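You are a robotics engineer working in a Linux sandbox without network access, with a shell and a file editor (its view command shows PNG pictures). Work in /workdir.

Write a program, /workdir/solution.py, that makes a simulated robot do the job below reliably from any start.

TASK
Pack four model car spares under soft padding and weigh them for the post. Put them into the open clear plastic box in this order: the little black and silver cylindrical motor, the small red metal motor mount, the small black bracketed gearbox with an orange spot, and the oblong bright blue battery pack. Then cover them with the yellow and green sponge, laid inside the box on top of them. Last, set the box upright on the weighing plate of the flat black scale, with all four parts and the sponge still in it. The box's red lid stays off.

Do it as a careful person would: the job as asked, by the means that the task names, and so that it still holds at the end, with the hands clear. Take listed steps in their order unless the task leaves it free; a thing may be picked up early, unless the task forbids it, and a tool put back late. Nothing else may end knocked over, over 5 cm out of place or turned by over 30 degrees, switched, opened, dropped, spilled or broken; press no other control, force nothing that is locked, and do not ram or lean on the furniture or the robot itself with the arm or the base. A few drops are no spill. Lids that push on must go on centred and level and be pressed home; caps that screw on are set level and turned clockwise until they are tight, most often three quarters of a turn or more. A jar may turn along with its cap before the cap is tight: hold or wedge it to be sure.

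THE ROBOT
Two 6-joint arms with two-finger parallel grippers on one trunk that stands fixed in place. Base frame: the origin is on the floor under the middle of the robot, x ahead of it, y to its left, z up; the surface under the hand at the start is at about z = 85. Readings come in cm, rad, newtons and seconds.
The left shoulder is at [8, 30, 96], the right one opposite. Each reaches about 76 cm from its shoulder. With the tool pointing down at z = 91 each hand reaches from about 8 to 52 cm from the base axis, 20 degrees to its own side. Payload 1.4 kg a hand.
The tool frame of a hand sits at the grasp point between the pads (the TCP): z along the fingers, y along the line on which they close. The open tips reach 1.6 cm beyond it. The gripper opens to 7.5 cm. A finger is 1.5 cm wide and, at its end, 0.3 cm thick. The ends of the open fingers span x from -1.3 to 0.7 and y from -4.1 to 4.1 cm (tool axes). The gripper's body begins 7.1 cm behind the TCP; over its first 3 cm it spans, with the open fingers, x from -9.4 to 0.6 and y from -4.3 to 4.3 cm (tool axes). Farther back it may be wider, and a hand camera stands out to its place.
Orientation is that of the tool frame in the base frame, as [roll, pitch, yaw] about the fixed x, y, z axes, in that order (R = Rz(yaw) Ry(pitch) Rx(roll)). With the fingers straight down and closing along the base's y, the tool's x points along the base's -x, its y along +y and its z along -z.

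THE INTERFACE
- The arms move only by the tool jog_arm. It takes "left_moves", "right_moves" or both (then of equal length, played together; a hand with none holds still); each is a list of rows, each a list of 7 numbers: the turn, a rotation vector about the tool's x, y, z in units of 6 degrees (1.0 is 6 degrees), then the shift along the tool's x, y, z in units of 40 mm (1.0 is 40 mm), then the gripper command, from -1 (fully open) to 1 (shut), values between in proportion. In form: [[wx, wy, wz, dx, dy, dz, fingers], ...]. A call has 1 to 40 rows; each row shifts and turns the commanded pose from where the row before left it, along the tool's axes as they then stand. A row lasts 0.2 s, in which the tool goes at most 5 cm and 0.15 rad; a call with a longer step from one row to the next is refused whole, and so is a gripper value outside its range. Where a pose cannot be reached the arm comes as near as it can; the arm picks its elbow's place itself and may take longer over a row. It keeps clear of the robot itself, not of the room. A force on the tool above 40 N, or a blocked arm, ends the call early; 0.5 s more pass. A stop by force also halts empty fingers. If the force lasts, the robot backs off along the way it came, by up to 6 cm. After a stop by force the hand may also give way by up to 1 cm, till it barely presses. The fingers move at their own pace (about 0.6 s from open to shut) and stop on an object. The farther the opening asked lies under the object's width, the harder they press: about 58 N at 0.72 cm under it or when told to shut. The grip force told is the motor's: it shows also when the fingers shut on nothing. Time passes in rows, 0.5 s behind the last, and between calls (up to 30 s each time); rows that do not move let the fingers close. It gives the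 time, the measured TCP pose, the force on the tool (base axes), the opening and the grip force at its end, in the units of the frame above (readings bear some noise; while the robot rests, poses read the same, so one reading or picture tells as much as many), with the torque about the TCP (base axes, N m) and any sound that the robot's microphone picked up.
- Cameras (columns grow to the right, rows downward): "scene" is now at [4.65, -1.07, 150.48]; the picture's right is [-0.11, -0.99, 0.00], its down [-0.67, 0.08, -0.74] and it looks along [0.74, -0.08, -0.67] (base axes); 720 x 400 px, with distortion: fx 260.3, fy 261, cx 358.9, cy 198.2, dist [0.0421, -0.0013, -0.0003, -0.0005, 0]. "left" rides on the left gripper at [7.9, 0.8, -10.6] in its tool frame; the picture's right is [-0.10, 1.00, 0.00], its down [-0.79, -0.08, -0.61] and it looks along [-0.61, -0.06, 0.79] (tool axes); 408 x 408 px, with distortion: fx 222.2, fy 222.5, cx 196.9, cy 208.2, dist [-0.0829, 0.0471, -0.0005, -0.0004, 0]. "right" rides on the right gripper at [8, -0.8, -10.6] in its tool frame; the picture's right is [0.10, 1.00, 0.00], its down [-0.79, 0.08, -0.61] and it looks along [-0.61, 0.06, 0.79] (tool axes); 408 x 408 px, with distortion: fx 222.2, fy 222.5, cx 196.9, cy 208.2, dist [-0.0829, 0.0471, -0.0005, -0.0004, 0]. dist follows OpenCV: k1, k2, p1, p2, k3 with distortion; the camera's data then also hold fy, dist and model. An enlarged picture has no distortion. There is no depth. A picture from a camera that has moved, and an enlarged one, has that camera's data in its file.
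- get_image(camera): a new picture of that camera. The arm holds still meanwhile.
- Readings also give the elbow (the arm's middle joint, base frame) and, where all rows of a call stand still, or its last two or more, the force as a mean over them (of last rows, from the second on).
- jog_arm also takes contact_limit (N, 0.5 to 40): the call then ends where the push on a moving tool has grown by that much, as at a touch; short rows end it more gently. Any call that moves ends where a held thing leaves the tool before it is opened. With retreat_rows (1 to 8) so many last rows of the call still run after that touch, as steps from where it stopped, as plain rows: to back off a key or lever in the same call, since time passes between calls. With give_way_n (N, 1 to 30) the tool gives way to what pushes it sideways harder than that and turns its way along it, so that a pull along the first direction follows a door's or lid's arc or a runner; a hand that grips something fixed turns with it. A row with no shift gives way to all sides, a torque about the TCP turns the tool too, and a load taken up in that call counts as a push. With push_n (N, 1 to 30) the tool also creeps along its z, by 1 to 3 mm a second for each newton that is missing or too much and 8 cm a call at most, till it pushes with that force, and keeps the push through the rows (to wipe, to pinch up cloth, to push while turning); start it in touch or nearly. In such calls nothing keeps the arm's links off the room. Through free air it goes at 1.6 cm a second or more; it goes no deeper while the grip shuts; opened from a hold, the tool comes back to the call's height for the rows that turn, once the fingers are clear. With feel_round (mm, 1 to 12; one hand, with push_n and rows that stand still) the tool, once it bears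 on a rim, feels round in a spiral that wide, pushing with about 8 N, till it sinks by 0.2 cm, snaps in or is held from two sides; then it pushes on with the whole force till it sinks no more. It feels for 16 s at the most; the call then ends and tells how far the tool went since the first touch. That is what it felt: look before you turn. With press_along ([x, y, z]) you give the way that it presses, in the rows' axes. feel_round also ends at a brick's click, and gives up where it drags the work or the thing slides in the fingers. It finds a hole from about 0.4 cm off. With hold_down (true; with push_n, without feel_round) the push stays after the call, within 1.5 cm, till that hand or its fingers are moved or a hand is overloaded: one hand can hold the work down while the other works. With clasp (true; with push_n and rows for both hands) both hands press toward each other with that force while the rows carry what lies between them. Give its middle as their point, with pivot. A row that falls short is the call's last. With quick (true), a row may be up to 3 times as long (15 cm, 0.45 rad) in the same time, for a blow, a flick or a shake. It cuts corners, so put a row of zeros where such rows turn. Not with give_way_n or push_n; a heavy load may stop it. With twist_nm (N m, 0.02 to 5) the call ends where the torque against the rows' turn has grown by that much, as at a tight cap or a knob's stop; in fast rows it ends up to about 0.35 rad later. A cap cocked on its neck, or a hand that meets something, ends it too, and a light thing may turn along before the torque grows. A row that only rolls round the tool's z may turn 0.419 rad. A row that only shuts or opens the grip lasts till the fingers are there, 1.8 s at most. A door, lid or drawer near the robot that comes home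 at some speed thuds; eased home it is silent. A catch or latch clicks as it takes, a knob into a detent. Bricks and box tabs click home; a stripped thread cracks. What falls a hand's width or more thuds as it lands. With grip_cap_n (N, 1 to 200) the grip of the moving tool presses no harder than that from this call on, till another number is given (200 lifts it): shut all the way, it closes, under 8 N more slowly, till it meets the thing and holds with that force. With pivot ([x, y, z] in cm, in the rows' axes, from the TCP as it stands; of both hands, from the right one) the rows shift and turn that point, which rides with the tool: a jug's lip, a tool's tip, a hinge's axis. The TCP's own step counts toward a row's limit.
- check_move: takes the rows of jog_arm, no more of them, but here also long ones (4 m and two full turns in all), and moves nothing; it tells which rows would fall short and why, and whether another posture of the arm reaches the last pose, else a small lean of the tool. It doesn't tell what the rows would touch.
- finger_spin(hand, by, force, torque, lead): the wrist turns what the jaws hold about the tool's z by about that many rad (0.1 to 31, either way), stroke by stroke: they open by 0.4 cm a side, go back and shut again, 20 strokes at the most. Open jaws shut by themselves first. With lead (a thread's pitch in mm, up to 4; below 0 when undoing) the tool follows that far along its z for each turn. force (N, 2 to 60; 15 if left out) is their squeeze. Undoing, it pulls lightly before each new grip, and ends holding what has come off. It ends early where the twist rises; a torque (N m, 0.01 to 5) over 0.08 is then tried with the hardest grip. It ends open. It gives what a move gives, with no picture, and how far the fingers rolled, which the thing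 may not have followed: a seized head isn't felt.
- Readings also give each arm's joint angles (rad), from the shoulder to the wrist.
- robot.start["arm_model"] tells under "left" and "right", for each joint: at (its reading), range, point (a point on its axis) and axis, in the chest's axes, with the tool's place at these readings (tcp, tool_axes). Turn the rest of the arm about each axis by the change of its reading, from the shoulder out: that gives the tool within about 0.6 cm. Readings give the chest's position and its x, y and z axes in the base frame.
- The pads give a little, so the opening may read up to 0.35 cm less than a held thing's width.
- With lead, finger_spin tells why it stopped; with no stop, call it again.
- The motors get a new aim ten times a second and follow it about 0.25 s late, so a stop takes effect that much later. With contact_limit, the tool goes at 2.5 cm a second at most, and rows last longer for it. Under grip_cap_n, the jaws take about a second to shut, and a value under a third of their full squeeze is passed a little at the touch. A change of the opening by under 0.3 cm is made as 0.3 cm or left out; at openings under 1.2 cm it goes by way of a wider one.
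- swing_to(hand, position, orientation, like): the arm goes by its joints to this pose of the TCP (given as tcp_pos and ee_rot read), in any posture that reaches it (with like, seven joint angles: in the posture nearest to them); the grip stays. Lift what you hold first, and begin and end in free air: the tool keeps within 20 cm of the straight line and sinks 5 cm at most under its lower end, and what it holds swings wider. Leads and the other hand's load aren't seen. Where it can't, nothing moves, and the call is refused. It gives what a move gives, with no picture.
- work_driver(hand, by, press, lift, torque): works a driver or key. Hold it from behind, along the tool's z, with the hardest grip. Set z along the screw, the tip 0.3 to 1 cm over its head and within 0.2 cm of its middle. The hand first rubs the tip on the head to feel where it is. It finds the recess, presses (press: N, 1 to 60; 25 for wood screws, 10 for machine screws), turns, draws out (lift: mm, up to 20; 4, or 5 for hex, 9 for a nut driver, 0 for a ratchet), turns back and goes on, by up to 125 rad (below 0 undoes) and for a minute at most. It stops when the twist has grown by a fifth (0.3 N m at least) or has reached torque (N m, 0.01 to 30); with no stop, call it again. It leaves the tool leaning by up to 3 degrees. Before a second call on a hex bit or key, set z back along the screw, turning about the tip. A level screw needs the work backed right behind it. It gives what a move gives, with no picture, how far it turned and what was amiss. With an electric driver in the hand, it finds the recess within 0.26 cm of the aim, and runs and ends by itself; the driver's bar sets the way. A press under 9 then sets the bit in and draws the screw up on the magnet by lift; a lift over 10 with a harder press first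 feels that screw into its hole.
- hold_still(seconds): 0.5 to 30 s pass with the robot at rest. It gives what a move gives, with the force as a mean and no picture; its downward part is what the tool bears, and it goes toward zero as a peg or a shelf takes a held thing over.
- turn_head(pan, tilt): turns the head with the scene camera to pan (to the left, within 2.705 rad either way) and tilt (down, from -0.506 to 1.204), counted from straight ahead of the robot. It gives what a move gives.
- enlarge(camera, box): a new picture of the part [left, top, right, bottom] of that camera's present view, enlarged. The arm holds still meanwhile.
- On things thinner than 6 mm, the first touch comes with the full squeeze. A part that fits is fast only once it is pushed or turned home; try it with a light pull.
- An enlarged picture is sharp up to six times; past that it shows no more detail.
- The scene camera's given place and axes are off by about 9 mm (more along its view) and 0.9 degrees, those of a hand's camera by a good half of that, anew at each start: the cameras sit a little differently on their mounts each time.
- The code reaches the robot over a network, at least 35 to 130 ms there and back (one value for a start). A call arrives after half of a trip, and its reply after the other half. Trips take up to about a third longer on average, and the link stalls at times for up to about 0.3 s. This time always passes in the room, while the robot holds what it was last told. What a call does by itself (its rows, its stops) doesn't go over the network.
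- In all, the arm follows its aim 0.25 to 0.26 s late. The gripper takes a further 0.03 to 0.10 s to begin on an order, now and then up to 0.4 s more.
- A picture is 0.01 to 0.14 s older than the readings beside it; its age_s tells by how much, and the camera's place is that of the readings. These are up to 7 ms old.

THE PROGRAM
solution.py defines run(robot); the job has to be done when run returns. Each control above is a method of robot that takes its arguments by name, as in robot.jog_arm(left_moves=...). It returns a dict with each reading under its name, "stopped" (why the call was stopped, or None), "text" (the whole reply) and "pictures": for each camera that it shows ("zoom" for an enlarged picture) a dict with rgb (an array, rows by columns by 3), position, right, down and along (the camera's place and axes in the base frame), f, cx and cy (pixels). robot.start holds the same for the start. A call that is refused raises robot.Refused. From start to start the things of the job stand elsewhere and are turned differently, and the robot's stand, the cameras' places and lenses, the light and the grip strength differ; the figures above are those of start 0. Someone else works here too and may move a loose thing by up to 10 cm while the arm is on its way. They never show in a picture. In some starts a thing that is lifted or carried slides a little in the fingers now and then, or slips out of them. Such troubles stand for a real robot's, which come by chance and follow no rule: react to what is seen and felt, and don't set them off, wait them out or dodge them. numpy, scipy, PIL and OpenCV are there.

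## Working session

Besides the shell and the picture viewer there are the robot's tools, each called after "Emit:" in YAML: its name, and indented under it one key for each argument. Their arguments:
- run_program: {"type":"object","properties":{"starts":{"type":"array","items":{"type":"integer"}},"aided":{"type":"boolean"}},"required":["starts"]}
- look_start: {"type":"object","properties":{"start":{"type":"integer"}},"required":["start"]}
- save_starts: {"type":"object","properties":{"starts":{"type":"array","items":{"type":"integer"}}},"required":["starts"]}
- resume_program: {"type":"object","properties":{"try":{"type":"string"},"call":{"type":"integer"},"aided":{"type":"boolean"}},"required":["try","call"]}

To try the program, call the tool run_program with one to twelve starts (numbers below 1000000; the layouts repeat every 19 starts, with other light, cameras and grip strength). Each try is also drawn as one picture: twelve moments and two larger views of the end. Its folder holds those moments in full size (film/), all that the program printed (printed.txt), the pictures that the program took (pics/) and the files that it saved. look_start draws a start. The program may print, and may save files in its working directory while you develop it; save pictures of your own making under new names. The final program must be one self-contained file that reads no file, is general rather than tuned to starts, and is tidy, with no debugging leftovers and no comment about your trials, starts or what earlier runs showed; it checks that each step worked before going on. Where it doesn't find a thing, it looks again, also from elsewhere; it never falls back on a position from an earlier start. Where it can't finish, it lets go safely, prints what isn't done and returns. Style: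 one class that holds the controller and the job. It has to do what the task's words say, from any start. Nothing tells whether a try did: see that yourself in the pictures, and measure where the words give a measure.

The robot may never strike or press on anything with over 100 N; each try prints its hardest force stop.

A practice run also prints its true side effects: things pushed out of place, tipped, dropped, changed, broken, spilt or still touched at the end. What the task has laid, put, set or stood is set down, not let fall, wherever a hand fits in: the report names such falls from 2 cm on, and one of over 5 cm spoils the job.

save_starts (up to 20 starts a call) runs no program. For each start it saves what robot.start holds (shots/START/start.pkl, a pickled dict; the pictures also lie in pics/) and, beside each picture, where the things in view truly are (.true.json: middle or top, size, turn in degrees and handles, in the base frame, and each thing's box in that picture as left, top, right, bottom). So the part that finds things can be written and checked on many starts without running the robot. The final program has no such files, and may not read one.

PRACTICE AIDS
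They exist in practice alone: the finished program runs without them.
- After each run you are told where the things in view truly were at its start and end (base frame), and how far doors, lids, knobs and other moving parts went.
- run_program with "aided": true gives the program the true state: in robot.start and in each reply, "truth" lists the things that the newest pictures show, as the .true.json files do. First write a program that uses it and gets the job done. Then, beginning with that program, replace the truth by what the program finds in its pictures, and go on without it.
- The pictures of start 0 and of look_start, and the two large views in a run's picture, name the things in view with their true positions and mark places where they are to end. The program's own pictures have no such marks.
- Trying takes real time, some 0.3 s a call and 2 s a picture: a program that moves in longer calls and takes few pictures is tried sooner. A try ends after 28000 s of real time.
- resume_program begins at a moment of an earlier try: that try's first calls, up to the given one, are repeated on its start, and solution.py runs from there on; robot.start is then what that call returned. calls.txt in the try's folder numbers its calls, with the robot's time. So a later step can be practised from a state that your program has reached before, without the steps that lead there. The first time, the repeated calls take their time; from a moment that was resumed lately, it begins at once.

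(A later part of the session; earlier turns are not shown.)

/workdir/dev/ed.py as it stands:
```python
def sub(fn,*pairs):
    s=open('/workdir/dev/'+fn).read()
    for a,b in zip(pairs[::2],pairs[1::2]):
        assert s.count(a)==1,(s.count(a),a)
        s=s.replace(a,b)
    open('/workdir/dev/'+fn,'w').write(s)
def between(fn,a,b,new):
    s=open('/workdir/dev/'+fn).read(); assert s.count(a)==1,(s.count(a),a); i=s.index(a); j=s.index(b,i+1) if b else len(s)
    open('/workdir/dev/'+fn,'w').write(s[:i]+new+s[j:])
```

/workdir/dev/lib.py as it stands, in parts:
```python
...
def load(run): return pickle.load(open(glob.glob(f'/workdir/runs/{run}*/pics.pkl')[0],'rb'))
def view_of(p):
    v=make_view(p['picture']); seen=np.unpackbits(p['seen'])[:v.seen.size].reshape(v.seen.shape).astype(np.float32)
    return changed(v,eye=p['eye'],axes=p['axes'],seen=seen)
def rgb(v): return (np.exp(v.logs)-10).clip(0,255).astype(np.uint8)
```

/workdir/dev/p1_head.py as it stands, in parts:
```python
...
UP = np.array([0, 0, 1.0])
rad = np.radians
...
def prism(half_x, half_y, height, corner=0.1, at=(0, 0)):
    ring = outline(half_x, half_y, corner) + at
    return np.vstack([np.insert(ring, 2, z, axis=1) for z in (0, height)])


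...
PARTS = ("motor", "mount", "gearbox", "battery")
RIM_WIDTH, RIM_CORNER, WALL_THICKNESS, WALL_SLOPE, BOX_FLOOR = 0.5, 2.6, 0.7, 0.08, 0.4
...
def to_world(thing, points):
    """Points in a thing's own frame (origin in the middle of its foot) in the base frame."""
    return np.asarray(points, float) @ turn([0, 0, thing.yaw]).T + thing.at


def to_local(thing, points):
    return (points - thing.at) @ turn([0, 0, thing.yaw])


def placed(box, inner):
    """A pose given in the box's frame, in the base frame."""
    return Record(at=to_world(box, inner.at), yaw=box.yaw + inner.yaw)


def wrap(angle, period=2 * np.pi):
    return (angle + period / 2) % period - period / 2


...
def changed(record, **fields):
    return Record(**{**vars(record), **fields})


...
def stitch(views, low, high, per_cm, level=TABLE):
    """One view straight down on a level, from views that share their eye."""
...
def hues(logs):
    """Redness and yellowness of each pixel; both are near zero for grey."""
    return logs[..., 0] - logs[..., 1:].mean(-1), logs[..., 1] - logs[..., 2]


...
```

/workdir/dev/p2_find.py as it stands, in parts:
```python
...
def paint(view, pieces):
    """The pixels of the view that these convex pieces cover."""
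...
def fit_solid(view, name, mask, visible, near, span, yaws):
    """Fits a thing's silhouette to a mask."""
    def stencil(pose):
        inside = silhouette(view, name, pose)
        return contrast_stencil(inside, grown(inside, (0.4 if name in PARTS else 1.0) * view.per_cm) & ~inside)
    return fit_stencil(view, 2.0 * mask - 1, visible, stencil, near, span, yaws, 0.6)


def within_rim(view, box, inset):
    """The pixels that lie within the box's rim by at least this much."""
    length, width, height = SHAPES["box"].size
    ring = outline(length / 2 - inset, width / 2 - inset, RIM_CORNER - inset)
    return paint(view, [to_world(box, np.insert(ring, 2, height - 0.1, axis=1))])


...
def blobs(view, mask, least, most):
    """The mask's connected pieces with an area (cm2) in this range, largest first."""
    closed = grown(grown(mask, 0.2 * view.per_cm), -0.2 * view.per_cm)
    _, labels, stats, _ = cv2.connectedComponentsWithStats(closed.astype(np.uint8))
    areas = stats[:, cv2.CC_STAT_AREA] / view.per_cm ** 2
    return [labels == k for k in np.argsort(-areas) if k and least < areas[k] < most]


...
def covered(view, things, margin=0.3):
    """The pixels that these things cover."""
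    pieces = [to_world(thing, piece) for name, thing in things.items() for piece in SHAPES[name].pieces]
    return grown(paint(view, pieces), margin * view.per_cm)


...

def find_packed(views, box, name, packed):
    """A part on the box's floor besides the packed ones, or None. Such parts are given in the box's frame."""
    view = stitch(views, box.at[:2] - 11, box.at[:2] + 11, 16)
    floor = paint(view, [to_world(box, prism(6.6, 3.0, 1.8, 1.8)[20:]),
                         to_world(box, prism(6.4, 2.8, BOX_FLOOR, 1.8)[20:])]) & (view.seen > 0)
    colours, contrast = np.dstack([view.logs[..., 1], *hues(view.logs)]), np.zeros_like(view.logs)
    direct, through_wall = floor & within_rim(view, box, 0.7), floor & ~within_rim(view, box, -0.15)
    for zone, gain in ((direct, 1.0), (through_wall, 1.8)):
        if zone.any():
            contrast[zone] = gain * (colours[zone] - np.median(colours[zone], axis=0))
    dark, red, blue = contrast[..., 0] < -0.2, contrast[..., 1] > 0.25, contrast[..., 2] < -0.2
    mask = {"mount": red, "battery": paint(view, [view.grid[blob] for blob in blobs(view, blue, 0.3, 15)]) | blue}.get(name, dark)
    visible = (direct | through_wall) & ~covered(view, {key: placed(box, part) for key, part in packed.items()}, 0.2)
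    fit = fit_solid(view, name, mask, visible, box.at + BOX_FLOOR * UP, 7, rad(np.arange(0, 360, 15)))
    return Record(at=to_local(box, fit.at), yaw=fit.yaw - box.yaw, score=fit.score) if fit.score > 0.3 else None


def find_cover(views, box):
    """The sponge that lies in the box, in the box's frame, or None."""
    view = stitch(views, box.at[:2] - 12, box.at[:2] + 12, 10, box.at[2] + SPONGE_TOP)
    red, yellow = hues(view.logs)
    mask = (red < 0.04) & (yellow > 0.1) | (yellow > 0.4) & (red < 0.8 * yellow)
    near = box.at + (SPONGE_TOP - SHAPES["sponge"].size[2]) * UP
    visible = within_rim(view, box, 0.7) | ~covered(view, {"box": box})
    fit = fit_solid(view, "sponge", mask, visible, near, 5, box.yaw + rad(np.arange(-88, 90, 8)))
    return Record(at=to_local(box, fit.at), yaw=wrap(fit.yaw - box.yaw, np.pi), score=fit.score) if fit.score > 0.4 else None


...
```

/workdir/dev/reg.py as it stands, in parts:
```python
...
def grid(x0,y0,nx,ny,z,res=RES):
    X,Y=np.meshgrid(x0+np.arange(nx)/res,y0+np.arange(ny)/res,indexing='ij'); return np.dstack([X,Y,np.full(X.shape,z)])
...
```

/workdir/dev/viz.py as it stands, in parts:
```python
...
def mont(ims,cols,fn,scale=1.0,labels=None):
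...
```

```bash
cd /workdir/dev; cat p4_job.py
```

```text
# ------------------------------------------------------------------------------------ the packer

CHART_LOW, CHART_HIGH = np.array([28.0, -58.0]), np.array([92.0, 50.0])
WORK_MIDDLE = np.array([55.0, -2.0, TABLE])
CHART_TILES = [[x, y, TABLE] for x, y in ((46, 20), (68, 22), (46, -24), (68, -26), (56, -2))]
TRAVEL_Z, TRIES = 97.5, 7
READING_DOUBT, POSTURE_DOUBT = np.array([0.08] * 3 + [1.0] * 3), np.array([0.006] * 3 + [0.5, 0.5, 0.2])
STILL_SCORE = {"box": 0.36, "scale": 0.5, "sponge": 0.5, **dict.fromkeys(PARTS, 0.33)}
GRIP_FORCE = {"sponge": 8.0, "box": 200.0, **dict.fromkeys(PARTS, 25.0)}


def lifted(pose, z):
    return np.r_[pose[:2], max(pose[2], z), pose[3:]]


def mounted(view, pose):
    """A view given in the tool's frame, in the base frame."""
    axes = tool_axes(pose)
    return changed(view, eye=pose[:3] + axes @ view.eye, axes=axes @ view.axes)


class Packer:
    """Moves the arms, keeps track of the things, and does the job step by step."""

    def __init__(self, robot):
        self.robot, self.state = robot, dict(robot.start)
        self.hands = [Record(name=name, side=side, shoulder=SHOULDER * [1, side, 1], shift=np.zeros(3),
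                             twist=np.zeros(3), lens=np.zeros(3), opening=FULL_OPENING, load=None)
                      for name, side in SIDES.items()]
        self.head, self.head_fix, self.chart, self.table = None, np.zeros(6), None, None
        self.things, self.packed = {}, {}

    # ---- moving

    def call(self, control, **arguments):
        reply = getattr(self.robot, control)(**arguments)
        self.state.update(reply)
        return reply

    def reading(self, hand):
        return (np.array(self.state[hand.name + "_tcp_pos"], float),
                Rotation.from_euler("xyz", self.state[hand.name + "_ee_rot"]).as_matrix())

    def pose(self, hand):
        """Where the tool truly is, as far as its camera has shown."""
        position, axes = self.reading(hand)
        return tool_pose(position + hand.shift, skew(hand, position, axes) @ axes)

    def jog(self, hand, steps, **limits):
        """Plays rows of six numbers with the hand's opening, and tells whether they ran to their end."""
        rows = [[*map(float, step), 1 - 2 * hand.opening / FULL_OPENING] for step in steps]
        return all(not self.call("jog_arm", **{hand.name + "_moves": rows[first:first + 40]}, **limits)["stopped"]
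                   for first in range(0, len(rows), 40))

    def move(self, hand, goal, pace=3.0, **limits):
        """Goes to a pose at about this many cm a row, easing in and out."""
        start = self.pose(hand)
        way = route(hand, start, goal, np.linspace(0, 1, 9))
        turns = Rotation.from_matrix(tool_axes(way))
        length = np.maximum(np.linalg.norm(np.diff(way[:, :3], axis=0), axis=1),
                            34 * (turns[:-1].inv() * turns[1:]).magnitude()).max() * 8
        times = np.linspace(0, 1, int(length / pace) + 2)
        position, axes = as_read(hand, route(hand, start, goal, times - 0.07 * np.sin(2 * np.pi * times)))
        turns = Rotation.from_matrix(axes)
        steps = np.c_[(turns[:-1].inv() * turns[1:]).as_rotvec() / rad(6),
                      turns[:-1].inv().apply(np.diff(position, axis=0)) / 4]
        return self.jog(hand, steps, **limits)

    def miss(self, hand, goal):
        """How far the tool is from a pose, in cm; a tenth of a rad counts as half a cm."""
        error = self.pose(hand) - goal
        return max(np.linalg.norm(error[:3]), 5 * np.abs(wrap(error[3:])).max())

    def settle_at(self, hand, goal, tolerance, pace=1.0, **limits):
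        """Moves to a pose and makes up for what the soft joints fall short by."""
        for _ in range(3):
            if not self.move(hand, goal, pace, **limits):
                return False
            if self.miss(hand, goal) < tolerance:
                break
        return True

    def above(self, hand, pose, z):
        """The pose raised to this height, tilted and drawn in as far as the arm needs for that."""
        inward, tilt = combinations(np.arange(0, 25, 0.5), rad([0, 5, -5, 10, -10]))
        poses = np.tile(lifted(pose, z), (len(tilt), 1))
        poses[:, :2] -= np.outer(inward, [np.cos(bearing(hand, pose)), np.sin(bearing(hand, pose))])
        poses[:, 4] += tilt
        return poses[np.argmin(inward + 12 * np.abs(tilt) + 100 * (joint_room(hand, poses) < 0.03))]

    def travel(self, hand, goal, z=TRAVEL_Z, pace=3.0):
        """Goes to a pose by way of a height that clears the things on the table."""
        for pose in (self.above(hand, self.pose(hand), z), self.above(hand, goal, z), goal):
            if self.miss(hand, pose) > 0.6 and not self.move(hand, pose, pace):
                return False
        return True

    def park(self, hand):
        """Takes the hand out to its side, clear of the table and of the head's view."""
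        hand.opening = FULL_OPENING
        self.travel(hand, np.array([22, hand.side * 55, 101, hand.side * rad(57), rad(10), 0]))

    def set_fingers(self, hand, opening, **limits):
        hand.opening = opening
        self.jog(hand, np.zeros((4, 6)), **limits)

    def width(self, hand):
        return self.state[hand.name + "_grip_width"]

    # ---- seeing

    def zoom(self, point, half):
        """The head's enlarged view round a point; half is half its height in the camera's own pixels."""
        half = np.array([1.8 * half, half])
        size = np.array(self.head.seen.shape[::-1])
        middle = np.clip(project(nudged(self.head, self.head_fix, self.head.eye), np.array(point)), half, size - half)
        reply = self.robot.enlarge(camera="scene", box=[int(v) for v in np.r_[middle - half, middle + half]])
        return nudged(make_view(reply["pictures"]["zoom"]), self.head_fix, self.head.eye)

    def hand_view(self, hand):
        """A new picture of the hand's camera, in the tool's frame, without the fingers and their load."""
        view = make_view(self.robot.get_image(camera=hand.name)["pictures"][hand.name])
        position, axes = self.reading(hand)
        view = changed(view, eye=axes.T @ (view.eye - position) + hand.lens, axes=axes.T @ view.axes)
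        edges = finger_edges(self.width(hand), np.array(FINGER_Z))
        pieces = [finger[:, k:k + 2].reshape(-1, 3) for finger in edges for k in range(len(FINGER_Z) - 1)]
        if hand.load and hand.load.name != "box":
            pieces.append(hand.load.corners)
        return changed(view, seen=(~grown(paint(view, pieces), 4)).astype(np.float32))

    def look(self, hand):
        """Corrects the hand's pose by the table's grain, and gives its camera's view."""
        view, pose = self.hand_view(hand), self.pose(hand)
        match = register(self.chart, mounted(view, pose), pose[:3], POSTURE_DOUBT, 14)
        if match and np.linalg.norm(hand.shift + match.nudge[3:]) < 2.5:
            self.correct(hand, self.reading(hand), turn(match.nudge[:3]) @ tool_axes(pose), pose[:3] + match.nudge[3:])
        return mounted(view, self.pose(hand))

    @staticmethod
    def correct(hand, reading, true_axes, true_position):
        position, axes = reading
        hand.shift = true_position - position
        hand.twist = np.linalg.solve(wrist(hand, position, axes)[2], Rotation.from_matrix(true_axes @ axes.T).as_rotvec())

    def make_chart(self, tiles):
        self.chart = stitch(tiles, CHART_LOW, CHART_HIGH, GRAIN_PER_CM)
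        self.chart.pattern = grain(self.chart, self.chart.grid)[0]
        self.table = read_colours(self.chart).table

    def vantages(self, hand):
        """Poses from which the hand sees much bare table, best first and well apart."""
        swing, out = combinations(rad(np.arange(-55, 56, 5)), np.arange(38, 57, 3))
        spots = hand.shoulder[:2] + out[:, None] * np.c_[np.cos(swing), np.sin(swing)]
        poses = np.c_[spots, np.full(len(out), TRAVEL_Z), swing, rad(np.clip(1.8 * (out - 36), 5, 35)), 0 * out]
        bare = blur(bare_table(self.chart), 5 * GRAIN_PER_CM)
        scores = sample(self.chart, bare, np.insert(spots, 2, TABLE, axis=1)[None])[0] - 0.004 * out
        free = (joint_room(hand, poses) > 0.03) & (distance("clutter", self.things["clutter"], poses[:, :3] * [1, 1, 0]) > 5)
        chosen = []
        for pose in poses[free][np.argsort(-scores[free])]:
            if all(np.linalg.norm(pose[:2] - other[:2]) > 12 for other in chosen):
                chosen.append(pose)
        return chosen

    def calibrate(self, hand):
        """Finds the hand camera's place on the hand, and matches two of its views with the chart."""
        sightings = []
        for pose in self.vantages(hand)[:5]:
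            self.travel(hand, pose)
            view, reading = self.hand_view(hand), self.reading(hand)
            shift = camera_shift([view])
            hand.lens = hand.lens + shift
            view = mounted(changed(view, eye=view.eye + shift), tool_pose(*reading))
            match = register(self.chart, view, reading[0], READING_DOUBT, 30)
            if match:
                sightings.append(changed(match, view=view, tcp=reading[0], hand=hand, reading=reading))
            if len(sightings) == 2:
                break
        self.park(hand)
        if not sightings:
            raise RuntimeError(f"the {hand.name} hand's camera does not recognise the table")
        return sightings

    def set_up(self):
        """Clears the head's view, charts the table, and brings the three cameras into agreement."""
        for hand in self.hands:
            self.park(hand)
        self.call("turn_head", pan=0.0, tilt=0.9)
        self.head = make_view(self.robot.get_image(camera="scene")["pictures"]["scene"])
        tiles = [self.zoom(point, 50) for point in CHART_TILES] + [self.zoom(WORK_MIDDLE, 100)]
        self.make_chart(tiles)
        self.survey(tiles)
        sightings = [sighting for hand in self.hands for sighting in self.calibrate(hand)]
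        self.head_fix, *nudges = head_nudge(self.head, sightings)
        for sighting, nudge in zip(sightings, nudges):
            position, axes = sighting.reading
            self.correct(sighting.hand, sighting.reading, turn(nudge[:3]) @ axes, position + nudge[3:])
        self.make_chart([nudged(tile, self.head_fix, self.head.eye) for tile in tiles])

    def find_box(self, views):
        """The box on the table or on the scale, or None; its x axis keeps its direction from look to look."""
        old = self.things.get("box", Record(at=WORK_MIDDLE, yaw=rad(-90)))
        box = fit_box(views, old.at, 1.5, old.yaw + rad([-4, 0, 4]))
        if box.score < 0.6:
            box = fit_box(views, WORK_MIDDLE, 32, old.yaw + rad(np.arange(-88, 91, 4)))
        if box.score < 0.4:
            return None
        on_scale = "scale" in self.things and distance("scale", self.things["scale"], box.at * [1, 1, 0]) < 0
        level, height = TABLE + on_scale * SHAPES["scale"].size[2], SHAPES["box"].size[2]
        near = cast(views[0].eye, box.at + height * UP - views[0].eye, level + height) - height * UP
        return fit_box(views, near, 1.0, box.yaw + rad([-2, 0, 2]))

    def survey(self, views=None):
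        """Finds what lies on the table in the head's view."""
        wanted = [] if views else [name for name in PARTS if name not in self.packed]
        views = views or [self.zoom(WORK_MIDDLE, 100)]
        view = read_colours(stitch(views, CHART_LOW, CHART_HIGH, 8), self.table)
        things = {}
        for name, find in (("box", lambda visible: self.find_box(views)),
                           ("scale", lambda visible: find_scale(view, visible, self.things.get("scale"))),
                           ("sponge", lambda visible: None if "sponge" in self.packed else find_sponge(view, visible))):
            thing = find(view.known & ~covered(view, things))
            if thing:
                things[name] = thing
        visible = view.known & (~covered(view, things) | view.blue | view.vivid)
        spots = [spot for spot in spot_parts(view, visible)
                 if "box" not in things or beside(to_local(things["box"], spot.at), 15, 8, RIM_CORNER) > 0]
        things.update(self.name_parts(spots, wanted, things, lambda spot: self.zoom(spot.at, 25)))
        for spot in spots:
            visible &= np.linalg.norm(view.grid - spot.at, axis=-1) > 3
        self.things = {**things, "clutter": clutter_map(view, visible)}

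    def name_parts(self, spots, wanted, things, close_view):
        """Tells by close views which of the small things is which of the wanted parts."""
        fits = {}
        for index, spot in enumerate(spots):
            names = [name for name in spot.names if name in wanted]
            known = [name for name in names if name in self.things and np.linalg.norm(self.things[name].at - spot.at) < 0.8]
            if known and known[0] != wanted[0]:
                fits[index, known[0]] = self.things[known[0]]
            elif names:
                views, yaws = [close_view(spot)], rad(np.arange(0, 360, 10))
                fits.update({(index, name): fit_small(views, self.table, things, name, spot.at, yaws) for name in names})
        merits = {key: fit.score + {"motor": 2, "gearbox": -2}.get(key[1], 0) * (fit.shine - 0.15)
                  for key, fit in fits.items() if fit.score > 0.4}
        parts, used = {}, set()
        for index, name in sorted(merits, key=merits.get, reverse=True):
            if name not in parts and index not in used:
                parts[name] = fits[index, name]
                used.add(index)
        return parts

    def is_placed(self, name):
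        """Tells whether the head sees the thing where it belongs, and notes what is packed."""
        box = self.things.get("box")
        if name == "box":
            scale = self.things.get("scale")
            return bool(box and scale and np.linalg.norm(to_local(scale, box.at)[:2] - [PLATE_OFFSET, 0]) < 2.2)
        if name in self.things or not box:
            return False
        views = [self.zoom(box.at + 2 * UP, 36)]
        thing = find_cover(views, box) if name == "sponge" else find_packed(views, box, name, self.packed)
        if thing:
            self.packed[name] = thing
        return name in self.packed

    # ---- handling

    def refit(self, view, name):
        """The thing as this view shows it, if it is still at its last known place."""
        old = self.things[name]
        if name == "box":
            new = fit_box([view], old.at, 1.5, [old.yaw])
        elif name == "scale":
            view = read_colours(stitch([view], old.at[:2] - 18, old.at[:2] + 18, 8), self.table)
            new = fit_solid(view, name, view.grey | view.sponge, view.known, old.at, 1.5, [old.yaw])
        else:
            new = fit_small([view], self.table, self.things, name, old.at, [old.yaw])
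        still = new.score > STILL_SCORE[name] and np.abs(new.at - old.at).max() < 1.5
        return changed(old, at=new.at) if still else None

    def vantage(self, hand, hover):
        """The pose, or a steeper one near it if the camera could not look down into the box from it."""
        if hover[4] < rad(36) and hover[2] > TABLE + 9:
            return hover
        return self.above(hand, np.r_[hover[:4], min(hover[4], rad(25)), hover[5]], TRAVEL_Z + 1)

    def descend(self, hand, pose, rises):
        """Goes down to a pose in stages, gently. Tells whether the hand got there."""
        for rise in rises:
            if not self.settle_at(hand, backed(pose, rise), 0.22 if rise == rises[-1] else 0.45, contact_limit=18):
                break
        return self.miss(hand, pose) < 0.6

    def holds(self, hand):
        least = {"box": 0.1, "sponge": 1.5}.get(hand.load.name, 0.6)
        return self.width(hand) > least

    def pick(self, name, plan):
        """Takes the thing up, and tells whether the hand holds it."""
        hand, old = plan.hand, self.things[name]
        hover = backed(plan.pose, PICK_RISE[name])
        hand.opening = FULL_OPENING if name == "box" else plan.opening
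        if not self.travel(hand, self.vantage(hand, hover) if name == "box" else hover):
            return False
        new = self.refit(self.look(hand), name)
        if new is None:
            return False
        self.things[name] = new
        pose = carried(plan.pose, old, new)
        hand.opening = plan.opening
        if name == "box":
            self.travel(hand, backed(pose, PICK_RISE[name]), TABLE + 11)
        if self.descend(hand, pose, (2.8, 1.4, 0)):
            self.set_fingers(hand, 0.0, grip_cap_n=GRIP_FORCE[name])
            hand.load = load_of(name, new, self.pose(hand), plan.width)
            if self.holds(hand):
                self.settle_at(hand, backed(pose, PICK_RISE[name]), 0.7, 1.0 if name == "box" else 1.5)
                if self.holds(hand):
                    return True
        hand.load = None
        self.set_fingers(hand, plan.opening)
        self.move(hand, backed(pose, PICK_RISE[name]), 2.0)
        return False

    def aim(self, hand):
        """Carries the load over its place. Gives the pose for setting it down, or None if it has slipped out."""
        name, start = hand.load.name, self.pose(hand)
        base = "scale" if name == "box" else "box"
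        for _ in range(TRIES):
            place = set_down(hand, hand.load, self.things, self.packed)
            if place is None:
                raise RuntimeError(f"there is no way to set the {name} down")
            hover = backed(place.pose, PLACE_RISE[name])
            self.carry(hand, hover if name == "box" else self.vantage(hand, hover))
            if not self.holds(hand):
                return None
            old = self.things[base]
            new = self.refit(self.zoom(old.at, 60) if name == "box" else self.look(hand), base)
            if new:
                self.things[base] = new
                pose = carried(place.pose, old, new)
                self.carry(hand, backed(pose, PLACE_RISE[name]))
                return pose if self.holds(hand) else None
            self.carry(hand, start)
            views = [self.zoom(WORK_MIDDLE, 100)]
            view = read_colours(stitch(views, CHART_LOW, CHART_HIGH, 8), self.table)
            self.things[base] = (find_scale(view, view.known, old) if name == "box" else self.find_box(views)) or old
        raise RuntimeError(f"the {base} is not to be seen while the {name} is held over it")

    def carry(self, hand, goal):
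        """Takes the load to a pose without letting it sink under the higher of the way's two ends."""
        if hand.load.name == "box":
            self.settle_at(hand, goal, 0.8, 1.3)
        elif self.miss(hand, goal) > 0.8:
            self.travel(hand, goal, max(goal[2], self.pose(hand)[2] - 0.5), 2.2)

    def release(self, hand, pose):
        """Lets go and draws the fingers out. If they have wedged in the box, lets go again from higher up."""
        name, opening = hand.load.name, release_opening(hand.load)
        hand.load = None
        for rise in (0, 1.2, 2.4):
            self.set_fingers(hand, opening)
            self.settle_at(hand, backed(pose, max(PLACE_RISE[name], 4.5)), 0.9, 1.2)
            self.set_fingers(hand, FULL_OPENING)
            if self.width(hand) > FULL_OPENING - 0.25:
                return
            self.descend(hand, pose, (rise,))
            self.set_fingers(hand, opening - 0.7)
            self.settle_at(hand, backed(pose, rise + 1.2), 0.4)

    def put(self, hand):
        """Sets the load down at its place. Gives its pose in the box's frame, or None if it has slipped out."""
        load, pose = hand.load, self.aim(hand)
        if pose is None:
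            hand.load = None
            return None
        self.descend(hand, pose, (-0.2,) if load.name == "box" else (3.0, 1.4, 0))
        box, corners, held = self.things["box"], tool_points(self.pose(hand), load.corners), self.holds(hand)
        self.release(hand, pose)
        foot_place = np.r_[corners.mean(0)[:2], corners[:, 2].min()]
        return Record(at=to_local(box, foot_place), yaw=pose[3] + load.yaw - box.yaw) if held else None

    def transfer(self, name):
        """Brings a thing to its place, trying again till the head sees it there."""
        laid = None
        for _ in range(TRIES):
            if self.is_placed(name):
                return
            missing = [key for key in (name, "box", "scale" if name == "box" else "box") if key not in self.things]
            if missing == [name] and laid and name != "box":
                self.packed[name] = laid
                return
            if missing:
                raise RuntimeError(f"the {missing[0]} is not to be seen")
            plan = plan_transfer(self.hands, name, self.things, self.packed)
            if plan is None:
                raise RuntimeError(f"the {name} is out of reach")
            laid = self.put(plan.hand) if self.pick(name, plan) else None
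            self.park(plan.hand)
            self.survey()
        if not self.is_placed(name):
            raise RuntimeError(f"the {name} could not be brought to its place")

    def run(self):
        steps = [*PARTS, "sponge", "box"]
        try:
            self.set_up()
            self.survey()
            while steps:
                self.transfer(steps[0])
                steps.pop(0)
            find_cover([self.zoom(self.things["box"].at + 2 * UP, 36)], self.things["box"])
        except (RuntimeError, self.robot.Refused) as trouble:
            print(f"Not done: {', '.join(steps)} ({trouble}).")


def run(robot):
    Packer(robot).run()
```

```bash
cd /workdir/dev; cat p9_dev.py lib.py lg.sh showpics.py t13.py t8.py ed.py build.sh; ls ../runs; nproc
```

```text
# ======== development logging (not part of the final program)
import pickle, time, traceback
np.set_printoptions(suppress=True, precision=2, linewidth=200)
_LOG = open('dev.log', 'w'); _PICS = []; _P = [None]; _TRUTH = {}
_NAMES = {'motor': 'brushless motor', 'mount': 'motor mount', 'gearbox': 'small bracketed gearbox', 'battery': 'small battery pack', 'sponge': 'sponge', 'box': 'food box', 'scale': 'scale'}
def _log(*a):
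    print('%6.1f' % _P[0].state.get('time', 0), *a, file=_LOG, flush=True)
def _fmt(x):
    if isinstance(x, Record):
        if hasattr(x, 'at'): return '(%.2f,%.2f,%.1f y%.0f s%.2f%s)' % (*x.at, np.degrees(x.yaw), getattr(x, 'score', 0), ' sh%.2f' % x.shine if hasattr(x, 'shine') else '')
        if hasattr(x, 'side'): return x.name
        if hasattr(x, 'pose'): return '<cost %.1f %s %s>' % (x.cost, _fmt(x.pose), _fmt(getattr(x, 'hand', '')))
        if hasattr(x, 'rays'): return '<n%d rot %s shift %s>' % (len(x.rays), np.degrees(x.nudge[:3]), x.nudge[3:])
        if hasattr(x, 'logs'): return 'view'
        return 'rec'
    if isinstance(x, np.ndarray) and x.shape == (6,): return '[%.2f %.2f %.2f | %.0f %.0f %.0f]' % (*x[:3], *np.degrees(x[3:]))
    if isinstance(x, np.ndarray) and x.size > 8: return 'arr'
    if isinstance(x, dict): return ' '.join(f'{k}:{_fmt(v)}' for k, v in x.items() if k != 'clutter')
    if isinstance(x, (list, tuple)): return '[' + ','.join(_fmt(v) for v in x) + ']'
    if isinstance(x, float): return '%.2f' % x
    return str(x)
def _wrap_fn(name, args=()):
    f = globals().get(name)
    if f is None: return
    def g(*a, **k):
        t = time.process_time(); r = f(*a, **k)
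        _log('   ', name, *[_fmt(a[i]) for i in args], '->', _fmt(r), '%.1fs' % (time.process_time() - t)); return r
    globals()[name] = g
for _n, _a in (('register', ()), ('fit_box', (2,)), ('fit_small', (3,)), ('find_packed', (2,)), ('find_cover', ()), ('plan_transfer', (1,)), ('camera_shift', ()), ('find_scale', ()), ('find_sponge', ()), ('showing', (1,)), ('plan_drag', (1,))): _wrap_fn(_n, _a)
_mv = make_view
def make_view(p):
    v = _mv(p); v.picture = p; return v
def _keep(tag, v):
    p = _P[0]
    _PICS.append(dict(tag=tag, time=p.state.get('time'), picture=v.picture, eye=v.eye, axes=v.axes, seen=np.packbits(v.seen > 0), table=p.table,
                      things={k: t for k, t in p.things.items() if k != 'clutter'}, packed=dict(p.packed), truth=dict(_TRUTH), step=getattr(p, '_step', None)))
    _log('    pic', len(_PICS) - 1, tag)
def _wrap(name, before=False, after=None):
    f = getattr(Packer, name, None)
    if f is None: return
    def g(self, *a, **k):
        _P[0] = self
        if name == 'transfer': self._step = a[0]
        if before: _log(name.upper(), *[_fmt(x) for x in a])
        r = f(self, *a, **k)
        if after: after(self, r, *a, **k)
        elif before: _log(name, '->', _fmt(r))
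        return r
    setattr(Packer, name, g)
def _after_move(self, r, hand, goal, *a, **k):
    p = self.pose(hand); e = p - goal; e[3:] = wrap(e[3:])
    _log('  move', hand.name[0], _fmt(goal), 'err', e[:3], np.degrees(e[3:]).round(1), 'w%.2f' % self.width(hand), 'F', np.round(self.state[hand.name + '_wrist_force']), self.state['stopped'] or '',
         *[l for l in self.state['text'].split('\n') if 'reach' in l or 'ound' in l or 'heard' in l])
def _after_call(self, r, *a, **k):
    for t in r.get('truth') or []: _TRUTH[t['name']] = t
def _truth():
    return ' '.join('%s(%.2f,%.2f,%.2f y%.0f)' % (k[:3], *_TRUTH[n]['centre'], _TRUTH[n].get('yaw', 0)) for k, n in _NAMES.items() if n in _TRUTH and 'centre' in _TRUTH[n])
for _n in ('transfer', 'pick', 'put', 'park', 'descend', 'draw_nearer', 'search', 'is_placed', 'let_go', 'put_back', 'release', 'aim'): _wrap(_n, True)
_wrap('move', after=_after_move)
_wrap('set_fingers', after=lambda s, r, h, o, **k: _log('  fingers', o, k, '-> w%.2f' % s.width(h), 'grip', s.state[h.name + '_gripper_force'], 'pose', _fmt(s.pose(h)), 'F', np.round(s.state[h.name + '_wrist_force']), s.state['stopped'] or ''))
_wrap('zoom', after=lambda s, r, p, h: _keep('zoom%d' % h, r))
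_wrap('look', after=lambda s, r, h: (_keep('look' + h.name[0] + ('H' if h.load else ''), r), _log('    bias', h.shift, np.degrees(h.twist), _truth())))
_wrap('refit', after=lambda s, r, v, n: _log('    refit', n, 'OK' if r else 'MOVED'))
_wrap('survey', after=lambda s, r, *a: _log('  survey', _fmt(s.things), '\n        truth', _truth()))
_wrap('set_up', after=lambda s, r: _log('head', np.degrees(s.head_fix[:3]), s.head_fix[3:], [(h.lens, h.shift, np.degrees(h.twist)) for h in s.hands]))
class _Spy:
    def __init__(s, r): s._r = r
    def __getattr__(s, n):
        f = getattr(s._r, n)
        if n in ('get_image', 'enlarge'):
            def g(**k):
                r = f(**k)
                for t in r.get('truth') or []: _TRUTH[t['name']] = t
                return r
            return g
        return f
def run(robot):
    p = Packer(_Spy(robot)); _P[0] = p
    try: p.run()
    except Exception: _log(traceback.format_exc()); print(traceback.format_exc()[-600:])
    finally: pickle.dump(_PICS, open('pics.pkl', 'wb')); _log('END cpu %.0f' % time.process_time())
import pickle,glob,sys,time
exec(open('/workdir/dev/p1_head.py').read()+open('/workdir/dev/p2_find.py').read()+open('/workdir/dev/p3_plan.py').read())
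from viz import mont
np.set_printoptions(suppress=True,precision=2,linewidth=200)
def load(run): return pickle.load(open(glob.glob(f'/workdir/runs/{run}*/pics.pkl')[0],'rb'))
def view_of(p):
    v=make_view(p['picture']); seen=np.unpackbits(p['seen'])[:v.seen.size].reshape(v.seen.shape).astype(np.float32)
    return changed(v,eye=p['eye'],axes=p['axes'],seen=seen)
def rgb(v): return (np.exp(v.logs)-10).clip(0,255).astype(np.uint8)
#!/bin/bash
# usage: lg.sh run from to [m]  (m: with moves)
f=$(ls /workdir/runs/$1*/dev.log | head -1)
awk -v a=$2 -v b=$3 '{t=$1+0; if ($1 ~ /^[0-9.]+$/) k=(t>=a && t<=b); if (k) print}' $f | grep -vE "park ->|PARK|transfer ->|descend -> True|DESCEND|release ->|^ *truth" | { if [ -z "$4" ]; then grep -vE " move [lr] .*\] *$"; else cat; fi; } | sed -E 's/ [0-9.]+s$//; s/(bias \[[^]]*\] \[[^]]*\]).*/\1/; s/,85\.0 / /g; s/ +/ /g' | cut -c1-${W:-170}
import pickle,sys,glob,numpy as np,cv2
from viz import mont
def load(run): return pickle.load(open(glob.glob(f'/workdir/runs/{run}*/pics.pkl')[0],'rb'))
if __name__=='__main__':
    P=load(sys.argv[1]); sel=sys.argv[2]; cols=int(sys.argv[3]); sc=float(sys.argv[4])
    idx=[int(a) for a in sel.split(',')] if sel[0].isdigit() else [i for i,p in enumerate(P) if p['tag'].startswith(sel)]
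    mont([P[i]['picture']['rgb'] for i in idx],cols,sys.argv[5] if len(sys.argv)>5 else '/tmp/a.png',sc,[f"{i} {P[i]['tag']} {P[i]['step']}" for i in idx])
exec(open('lib.py').read())
for run in ('006','007_start2','007_start1','007_start7','007_start8'):
    P=load(run); packed={}; o=run+' '
    Z=[p for p in P if p['tag'] in('zoom33','zoom50') and p['step']]
    steps=[*PARTS,'sponge','box']
    for k,name in enumerate(steps[:5]):
        pre=[p for p in Z if p['step']==name]; post=[p for p in Z if p['step']==steps[k+1]]
        if not post: break
        f=lambda p:(find_cover([view_of(p)],p['things']['box']) if name=='sponge' else find_packed([view_of(p)],p['things']['box'],name,packed))
        a,b=f(pre[0]),f(post[0]); fm=lambda r:'None' if r is None else '(%.1f,%.1f y%.0f s%.2f)'%(*r.at[:2],np.degrees(r.yaw),r.score)
        o+=f'{name[:3]} {fm(a)}>{fm(b)} '
        if b: packed[name]=b
    print(o)
import pickle,time,sys,json,glob
exec(open('p1_head.py').read()+open('p2_find.py').read()+open('p3_plan.py').read())
np.set_printoptions(suppress=True,precision=1,linewidth=200)
import kin
hands=[Record(name=n,shoulder=SHOULDER*[1,s,1],shift=np.zeros(3),twist=np.zeros(3)) for n,s in SIDES.items()]
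if 'ik' in sys.argv:
    st=pickle.load(open('../shots/0/start.pkl','rb')); A=kin.Arm(st['arm_model']['left']); rng=np.random.default_rng(0); bad=0
    for i in range(300):
        p=np.array([rng.uniform(30,75),rng.uniform(-15,40),rng.uniform(86,100),rng.uniform(-2.4,2),rng.uniform(-.5,1),rng.uniform(-.3,.3)])
        r=joint_room(hands[0],p); q=A.ik(p[:3],tool_axes(p),m=0.0,it=200)
        if (r>0)!=(q is not None): bad+=1; print(p,round(float(r),3),q)
    print(bad); sys.exit()
N={'motor':'brushless motor','mount':'motor mount','gearbox':'small bracketed gearbox','battery':'small battery pack','sponge':'sponge','box':'food box','scale':'scale pan'}
def layout(n):
    T={}
    for f in glob.glob(f'../shots/{n}/pics/*.true.json'):
        j=json.load(open(f)); j=j if isinstance(j,list) else j.get('things',j)
        for t in j: T[t['name']]=t
    th={}
    for k,nm in N.items():
        t=T[nm]; c=np.array(t.get('centre',t.get('top')),float); c[2]=85; th[k]=Record(at=c,yaw=rad(t.get('yaw',0)))
    th['scale'].yaw-=np.pi/2; th['scale'].at=to_world(th['scale'],[-PLATE_OFFSET,0,0])
    st=pickle.load(open(f'../shots/{n}/start.pkl','rb')); v=read_colours(stitch([make_view(st['pictures']['scene'])],np.array([28.,-58]),np.array([92.,50]),8))
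    f=fit_solid(v,'sponge',v.sponge,v.known,th['sponge'].at,3,rad(np.arange(0,180,6))); th['sponge'].yaw=f.yaw
    th['box'].yaw=wrap(th['box'].yaw+np.pi/2,np.pi)-np.pi/2
    return th
for n in ([int(a) for a in sys.argv[1:]] or range(19)):
    th=layout(n); packed={}; o=f'{n:2d}'; t0=time.time()
    for name in (*PARTS,'sponge','box'):
        p=plan_transfer(hands,name,th,packed)
        if p is None: o+=f' {name} NONE'; th.pop(name); continue
        ld=load_of(name,th[name],p.pose,p.width); q=p.place.pose; base=th['scale' if name=='box' else 'box']
        c=to_local(base,tool_points(q,ld.corners).mean(0)); 
        if name!='box': packed[name]=Record(at=np.r_[c[:2],BOX_FLOOR if name in PARTS else 1.8],yaw=q[3]+ld.yaw-base.yaw)
        gap=distance('box',th['box'],tool_points(q,finger_edges(release_opening(ld),np.linspace(1.6,-6.5,30)).reshape(-1,3))).min()
        o+=f' |{name[:3]}{p.hand.name[0].upper()} c{p.cost-p.place.cost:.1f}+{p.place.cost:.1f} t{np.degrees(p.pose[4]):.0f} ({c[0]:.1f},{c[1]:.1f}) h{np.degrees(wrap(q[3]-base.yaw)):.0f}'+(f' g{gap:.1f}' if name!='box' else f' al{to_local(th[name],p.pose[:3])[:2]}')
        if name!='box': th.pop(name)
    print(o,'%.0fs'%(time.time()-t0),flush=True)
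def sub(fn,*pairs):
    s=open('/workdir/dev/'+fn).read()
    for a,b in zip(pairs[::2],pairs[1::2]):
        assert s.count(a)==1,(s.count(a),a)
        s=s.replace(a,b)
    open('/workdir/dev/'+fn,'w').write(s)
def between(fn,a,b,new):
    s=open('/workdir/dev/'+fn).read(); assert s.count(a)==1,(s.count(a),a); i=s.index(a); j=s.index(b,i+1) if b else len(s)
    open('/workdir/dev/'+fn,'w').write(s[:i]+new+s[j:])
#!/bin/bash
cd /workdir/dev
cat p1_head.py p2_find.py p3_plan.py p4_job.py > clean.py
if [ "$1" = final ]; then cp clean.py ../solution.py; else cat clean.py p9_dev.py > ../solution.py; fi
python -m py_compile clean.py && (python -m pyflakes clean.py 2>/dev/null || true); wc -l clean.py
002_start0
003_start0
004_start0
005_start1
005_start10
005_start11
005_start12
005_start14
005_start3
005_start7
005_start8
006_start2
007_start1
007_start2
007_start7
007_start8
2
```

```bash
cd /workdir/dev; cat > t14.py <<'E'
exec(open('lib.py').read())
ims=[];lab=[]
for run in ('006','007_start1','007_start7','007_start8'):
    P=load(run)
    Z=[p for p in P if p['tag'] in('zoom33','zoom50','zoom36') and p['step']]
    for name in [*PARTS,'sponge']:
        pre=[p for p in Z if p['step']==name]
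        if not pre: continue
        b=pre[0]['things']['box']
        v=stitch([view_of(pre[0])],b.at[:2]-[7,9],b.at[:2]+[11,9],16)
        ims.append(rgb(v)[::-1,::-1].transpose(1,0,2).copy()); lab.append(run[-6:]+' '+name)
mont(ims,5,'/tmp/a.png',1,lab)
E
python t14.py
```

```text
(no output)
```

View /tmp/a.png

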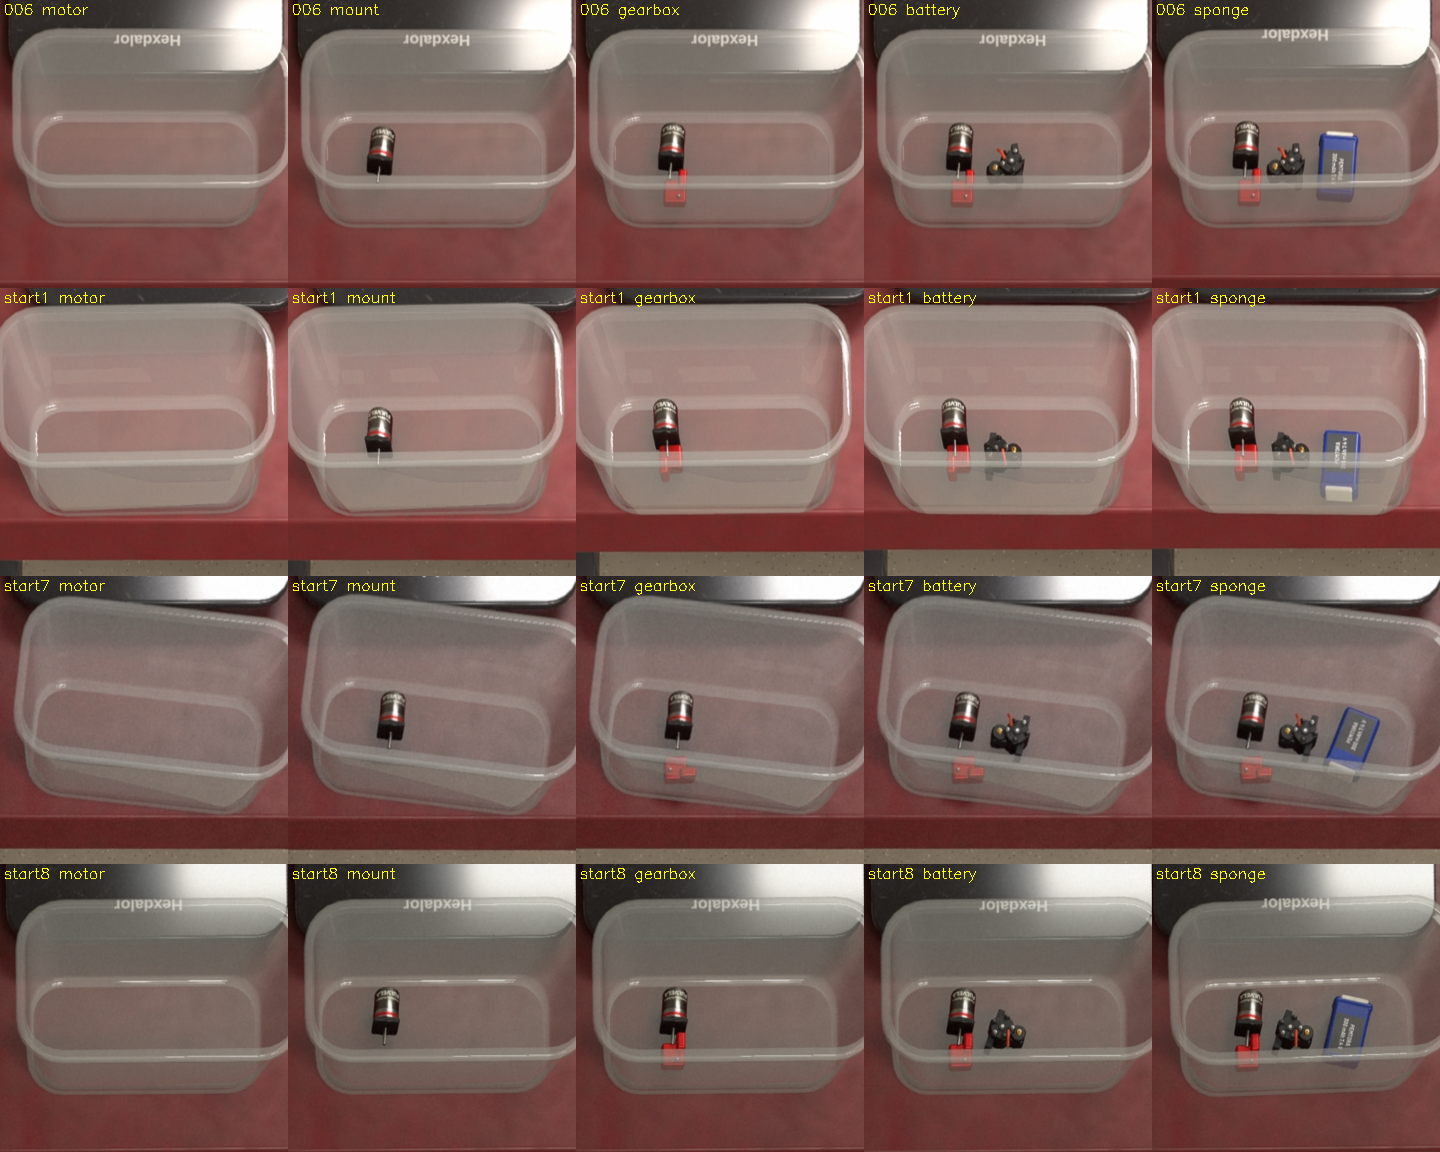

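```bash
cd /workdir/dev; cat > /tmp/e.py <<'E'
import sys; sys.path.insert(0,'/workdir/dev')
from ed import *
between('p2_find.py','def find_packed(','def find_cover(','''def find_packed(views, box, name, packed):
    """A part on the box's floor besides the packed ones, or None. Such parts are given in the box's frame."""
    view = stitch(views, box.at[:2] - 11, box.at[:2] + 11, 16)
    floor = paint(view, [to_world(box, prism(6.6, 3.0, 1.8, 1.8))]) & (view.seen > 0)
    colours, contrast = np.dstack([view.logs[..., 1], *hues(view.logs)]), np.zeros_like(view.logs)
    direct = within_rim(view, box, RIM_WIDTH)
    for zone, gain in ((floor & direct, 1.0), (floor & ~direct, 1.8)):
        if zone.any():
            contrast[zone] = gain * (colours[zone] - np.median(colours[zone], axis=0))
    dark, red, blue = contrast[..., 0] < -0.25, contrast[..., 1] > 0.25, contrast[..., 2] < -0.2
    free = ~covered(view, {key: placed(box, part) for key, part in packed.items()}, 0.15)
    if name == "battery":
        mask = paint(view, [view.grid[blob] for blob in blobs(view, blue & free, 1.0, 18)])
    else:
        mask = free & (red if name == "mount" else dark & ~blue)
    fit = fit_solid(view, name, mask, view.seen, box.at + BOX_FLOOR * UP, 7, rad(np.arange(0, 360, 15)))
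    return inside_box(box, fit) if fit.score > 0.3 else None


''')
sub('p2_find.py','''    return Record(at=to_local(box, fit.at), yaw=wrap(fit.yaw - box.yaw, np.pi), score=fit.score) if fit.score > 0.4 else None''','''    return inside_box(box, fit) if fit.score > 0.4 else None''')
sub('p1_head.py','''def wrap(angle''','''def inside_box(box, thing):
    """A pose given in the base frame, in the box's frame."""
    return changed(thing, at=to_local(box, thing.at), yaw=thing.yaw - box.yaw)


def wrap(angle''')
E
python /tmp/e.py; sed -i 's/fit.score > 0.3 else None/fit.score > -0.3 else None/' p2_find.py; python t13.py; sed -i 's/fit.score > -0.3 else None/fit.score > 0.3 else None/' p2_find.py
```

```text
006 mot (0.1,-3.6 y91 s0.16)>(-3.2,0.7 y174 s0.66) mou (-0.1,-3.6 y136 s0.06)>(-2.7,-1.4 y-3 s0.58) gea (-5.8,-2.7 y114 s0.14)>(0.1,0.1 y-29 s0.55) bat (-5.3,3.5 y95 s0.00)>(2.5,0.0 y85 s0.78) 
007_start2 mot (6.0,1.5 y170 s0.60)>(-3.1,1.3 y169 s0.65) mou (-6.2,5.3 y184 s0.00)>(-2.9,-1.4 y180 s0.50) gea (-2.2,-3.2 y-34 s0.10)>(0.2,0.1 y8 s0.63) 
007_start1 mot (3.8,-3.9 y-76 s0.20)>(-3.0,1.2 y175 s0.55) mou (3.8,-3.5 y-46 s0.11)>(-2.8,-1.4 y191 s0.25) gea (-5.4,-3.1 y-71 s0.09)>(-0.2,-0.3 y-3 s0.41) bat (-5.8,0.4 y76 s0.00)>(2.9,-0.7 y87 s0.91) 
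007_start7 mot (-5.1,-2.8 y56 s0.53)>(-2.8,1.2 y183 s0.67) mou (-4.2,-3.6 y-79 s0.04)>(-2.4,-1.9 y273 s0.73) gea (-4.8,-2.6 y202 s0.45)>(-0.0,0.4 y187 s0.73) bat (-3.8,3.4 y164 s0.00)>(3.3,0.4 y255 s0.80) spo None>(1.2,0.4 y0 s0.89) 
007_start8 mot (-5.7,-2.4 y83 s0.08)>(-3.0,1.1 y176 s0.67) mou (-6.0,0.3 y-90 s0.00)>(-2.9,-1.6 y184 s0.57) gea (-5.6,-2.9 y-90 s0.06)>(-0.3,-0.3 y-20 s0.75) bat (7.2,-1.4 y239 s0.00)>(3.1,0.5 y257 s0.77) spo None>(0.4,0.2 y0 s0.93) 
```

```bash
cd /workdir/dev; cat > /tmp/e.py <<'E'
import sys; sys.path.insert(0,'/workdir/dev')
from ed import *
between('p2_find.py','def find_packed(','def find_cover(','''def find_packed(views, box, name, others):
    """A part on the box's floor, in the box's frame, or None. The other things are not taken for it."""
    view = stitch(views, box.at[:2] - 11, box.at[:2] + 11, 16)
    free = paint(view, [to_world(box, prism(6.6, 3.0, 1.8, 1.8))]) & (view.seen > 0) & ~covered(view, others, 0.15)
    colours, direct = np.dstack([view.logs[..., 1], *hues(view.logs)]), within_rim(view, box, RIM_WIDTH)
    contrast = (colours - np.median(colours[direct], axis=0)) * np.where(direct, 1.0, 2.0)[..., None]
    dark, red, blue = contrast[..., 0] < -0.25, contrast[..., 1] > 0.25, contrast[..., 2] < -0.2
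    if name == "battery":
        mask = paint(view, [view.grid[blob] for blob in blobs(view, blue & free, 1.0, 18)])
    else:
        mask = free & (red if name == "mount" else dark & ~blue)
    fit = fit_solid(view, name, mask, view.seen, box.at + BOX_FLOOR * UP, 7, rad(np.arange(0, 360, 15)))
    return inside_box(box, fit) if fit.score > 0.3 else None


''')
sub('t13.py',"find_packed([view_of(p)],p['things']['box'],name,packed)","find_packed([view_of(p)],p['things']['box'],name,{**{k:t for k,t in p['things'].items() if k in PARTS},**{k:placed(p['things']['box'],t) for k,t in packed.items()}})")
E
python /tmp/e.py; sed -i 's/fit.score > 0.3 else None/fit.score > -0.3 else None/' p2_find.py; python t13.py; sed -i 's/fit.score > -0.3 else None/fit.score > 0.3 else None/' p2_find.py
```

```text
006 mot (-5.6,-2.5 y226 s0.36)>(-3.2,0.7 y174 s0.65) mou (3.2,-3.3 y-66 s0.15)>(-2.7,-1.4 y-3 s0.71) gea (-5.9,-2.7 y114 s0.37)>(0.1,0.1 y-29 s0.55) bat (-5.3,3.5 y95 s0.00)>(2.5,0.0 y85 s0.80) 
007_start2 mot (6.0,1.5 y170 s0.61)>(-3.1,1.3 y169 s0.65) mou (-2.1,-4.5 y184 s0.01)>(-3.0,-1.0 y0 s0.56) gea (-5.6,-2.8 y124 s0.30)>(0.1,0.1 y1 s0.63) 
007_start1 mot (4.4,-3.9 y-69 s0.21)>(-3.0,1.2 y175 s0.57) mou (1.3,-3.4 y-46 s0.11)>(-2.8,-1.4 y191 s0.13) gea (5.5,-3.6 y-75 s0.10)>(-0.2,-0.3 y1 s0.43) bat (-5.8,0.4 y76 s0.00)>(2.9,-0.8 y87 s0.84) 
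007_start7 mot (-5.1,-2.8 y56 s0.50)>(-2.8,1.2 y183 s0.67) mou (-4.4,-3.3 y180 s0.01)>(-2.3,-1.9 y273 s0.68) gea (-4.8,-2.6 y206 s0.42)>(-0.0,0.4 y187 s0.73) bat (-3.8,3.4 y164 s0.00)>(3.3,0.4 y255 s0.80) spo None>(1.2,0.4 y0 s0.89) 
007_start8 mot (-5.8,-2.9 y248 s0.28)>(-3.0,1.1 y176 s0.67) mou (-6.0,-2.4 y176 s0.20)>(-3.0,-1.2 y-4 s0.70) gea (-3.3,-3.2 y-41 s0.26)>(-0.3,-0.3 y-16 s0.75) bat (7.2,-1.4 y239 s0.00)>(3.1,0.1 y257 s0.78) spo None>(0.4,0.2 y0 s0.93) 
```

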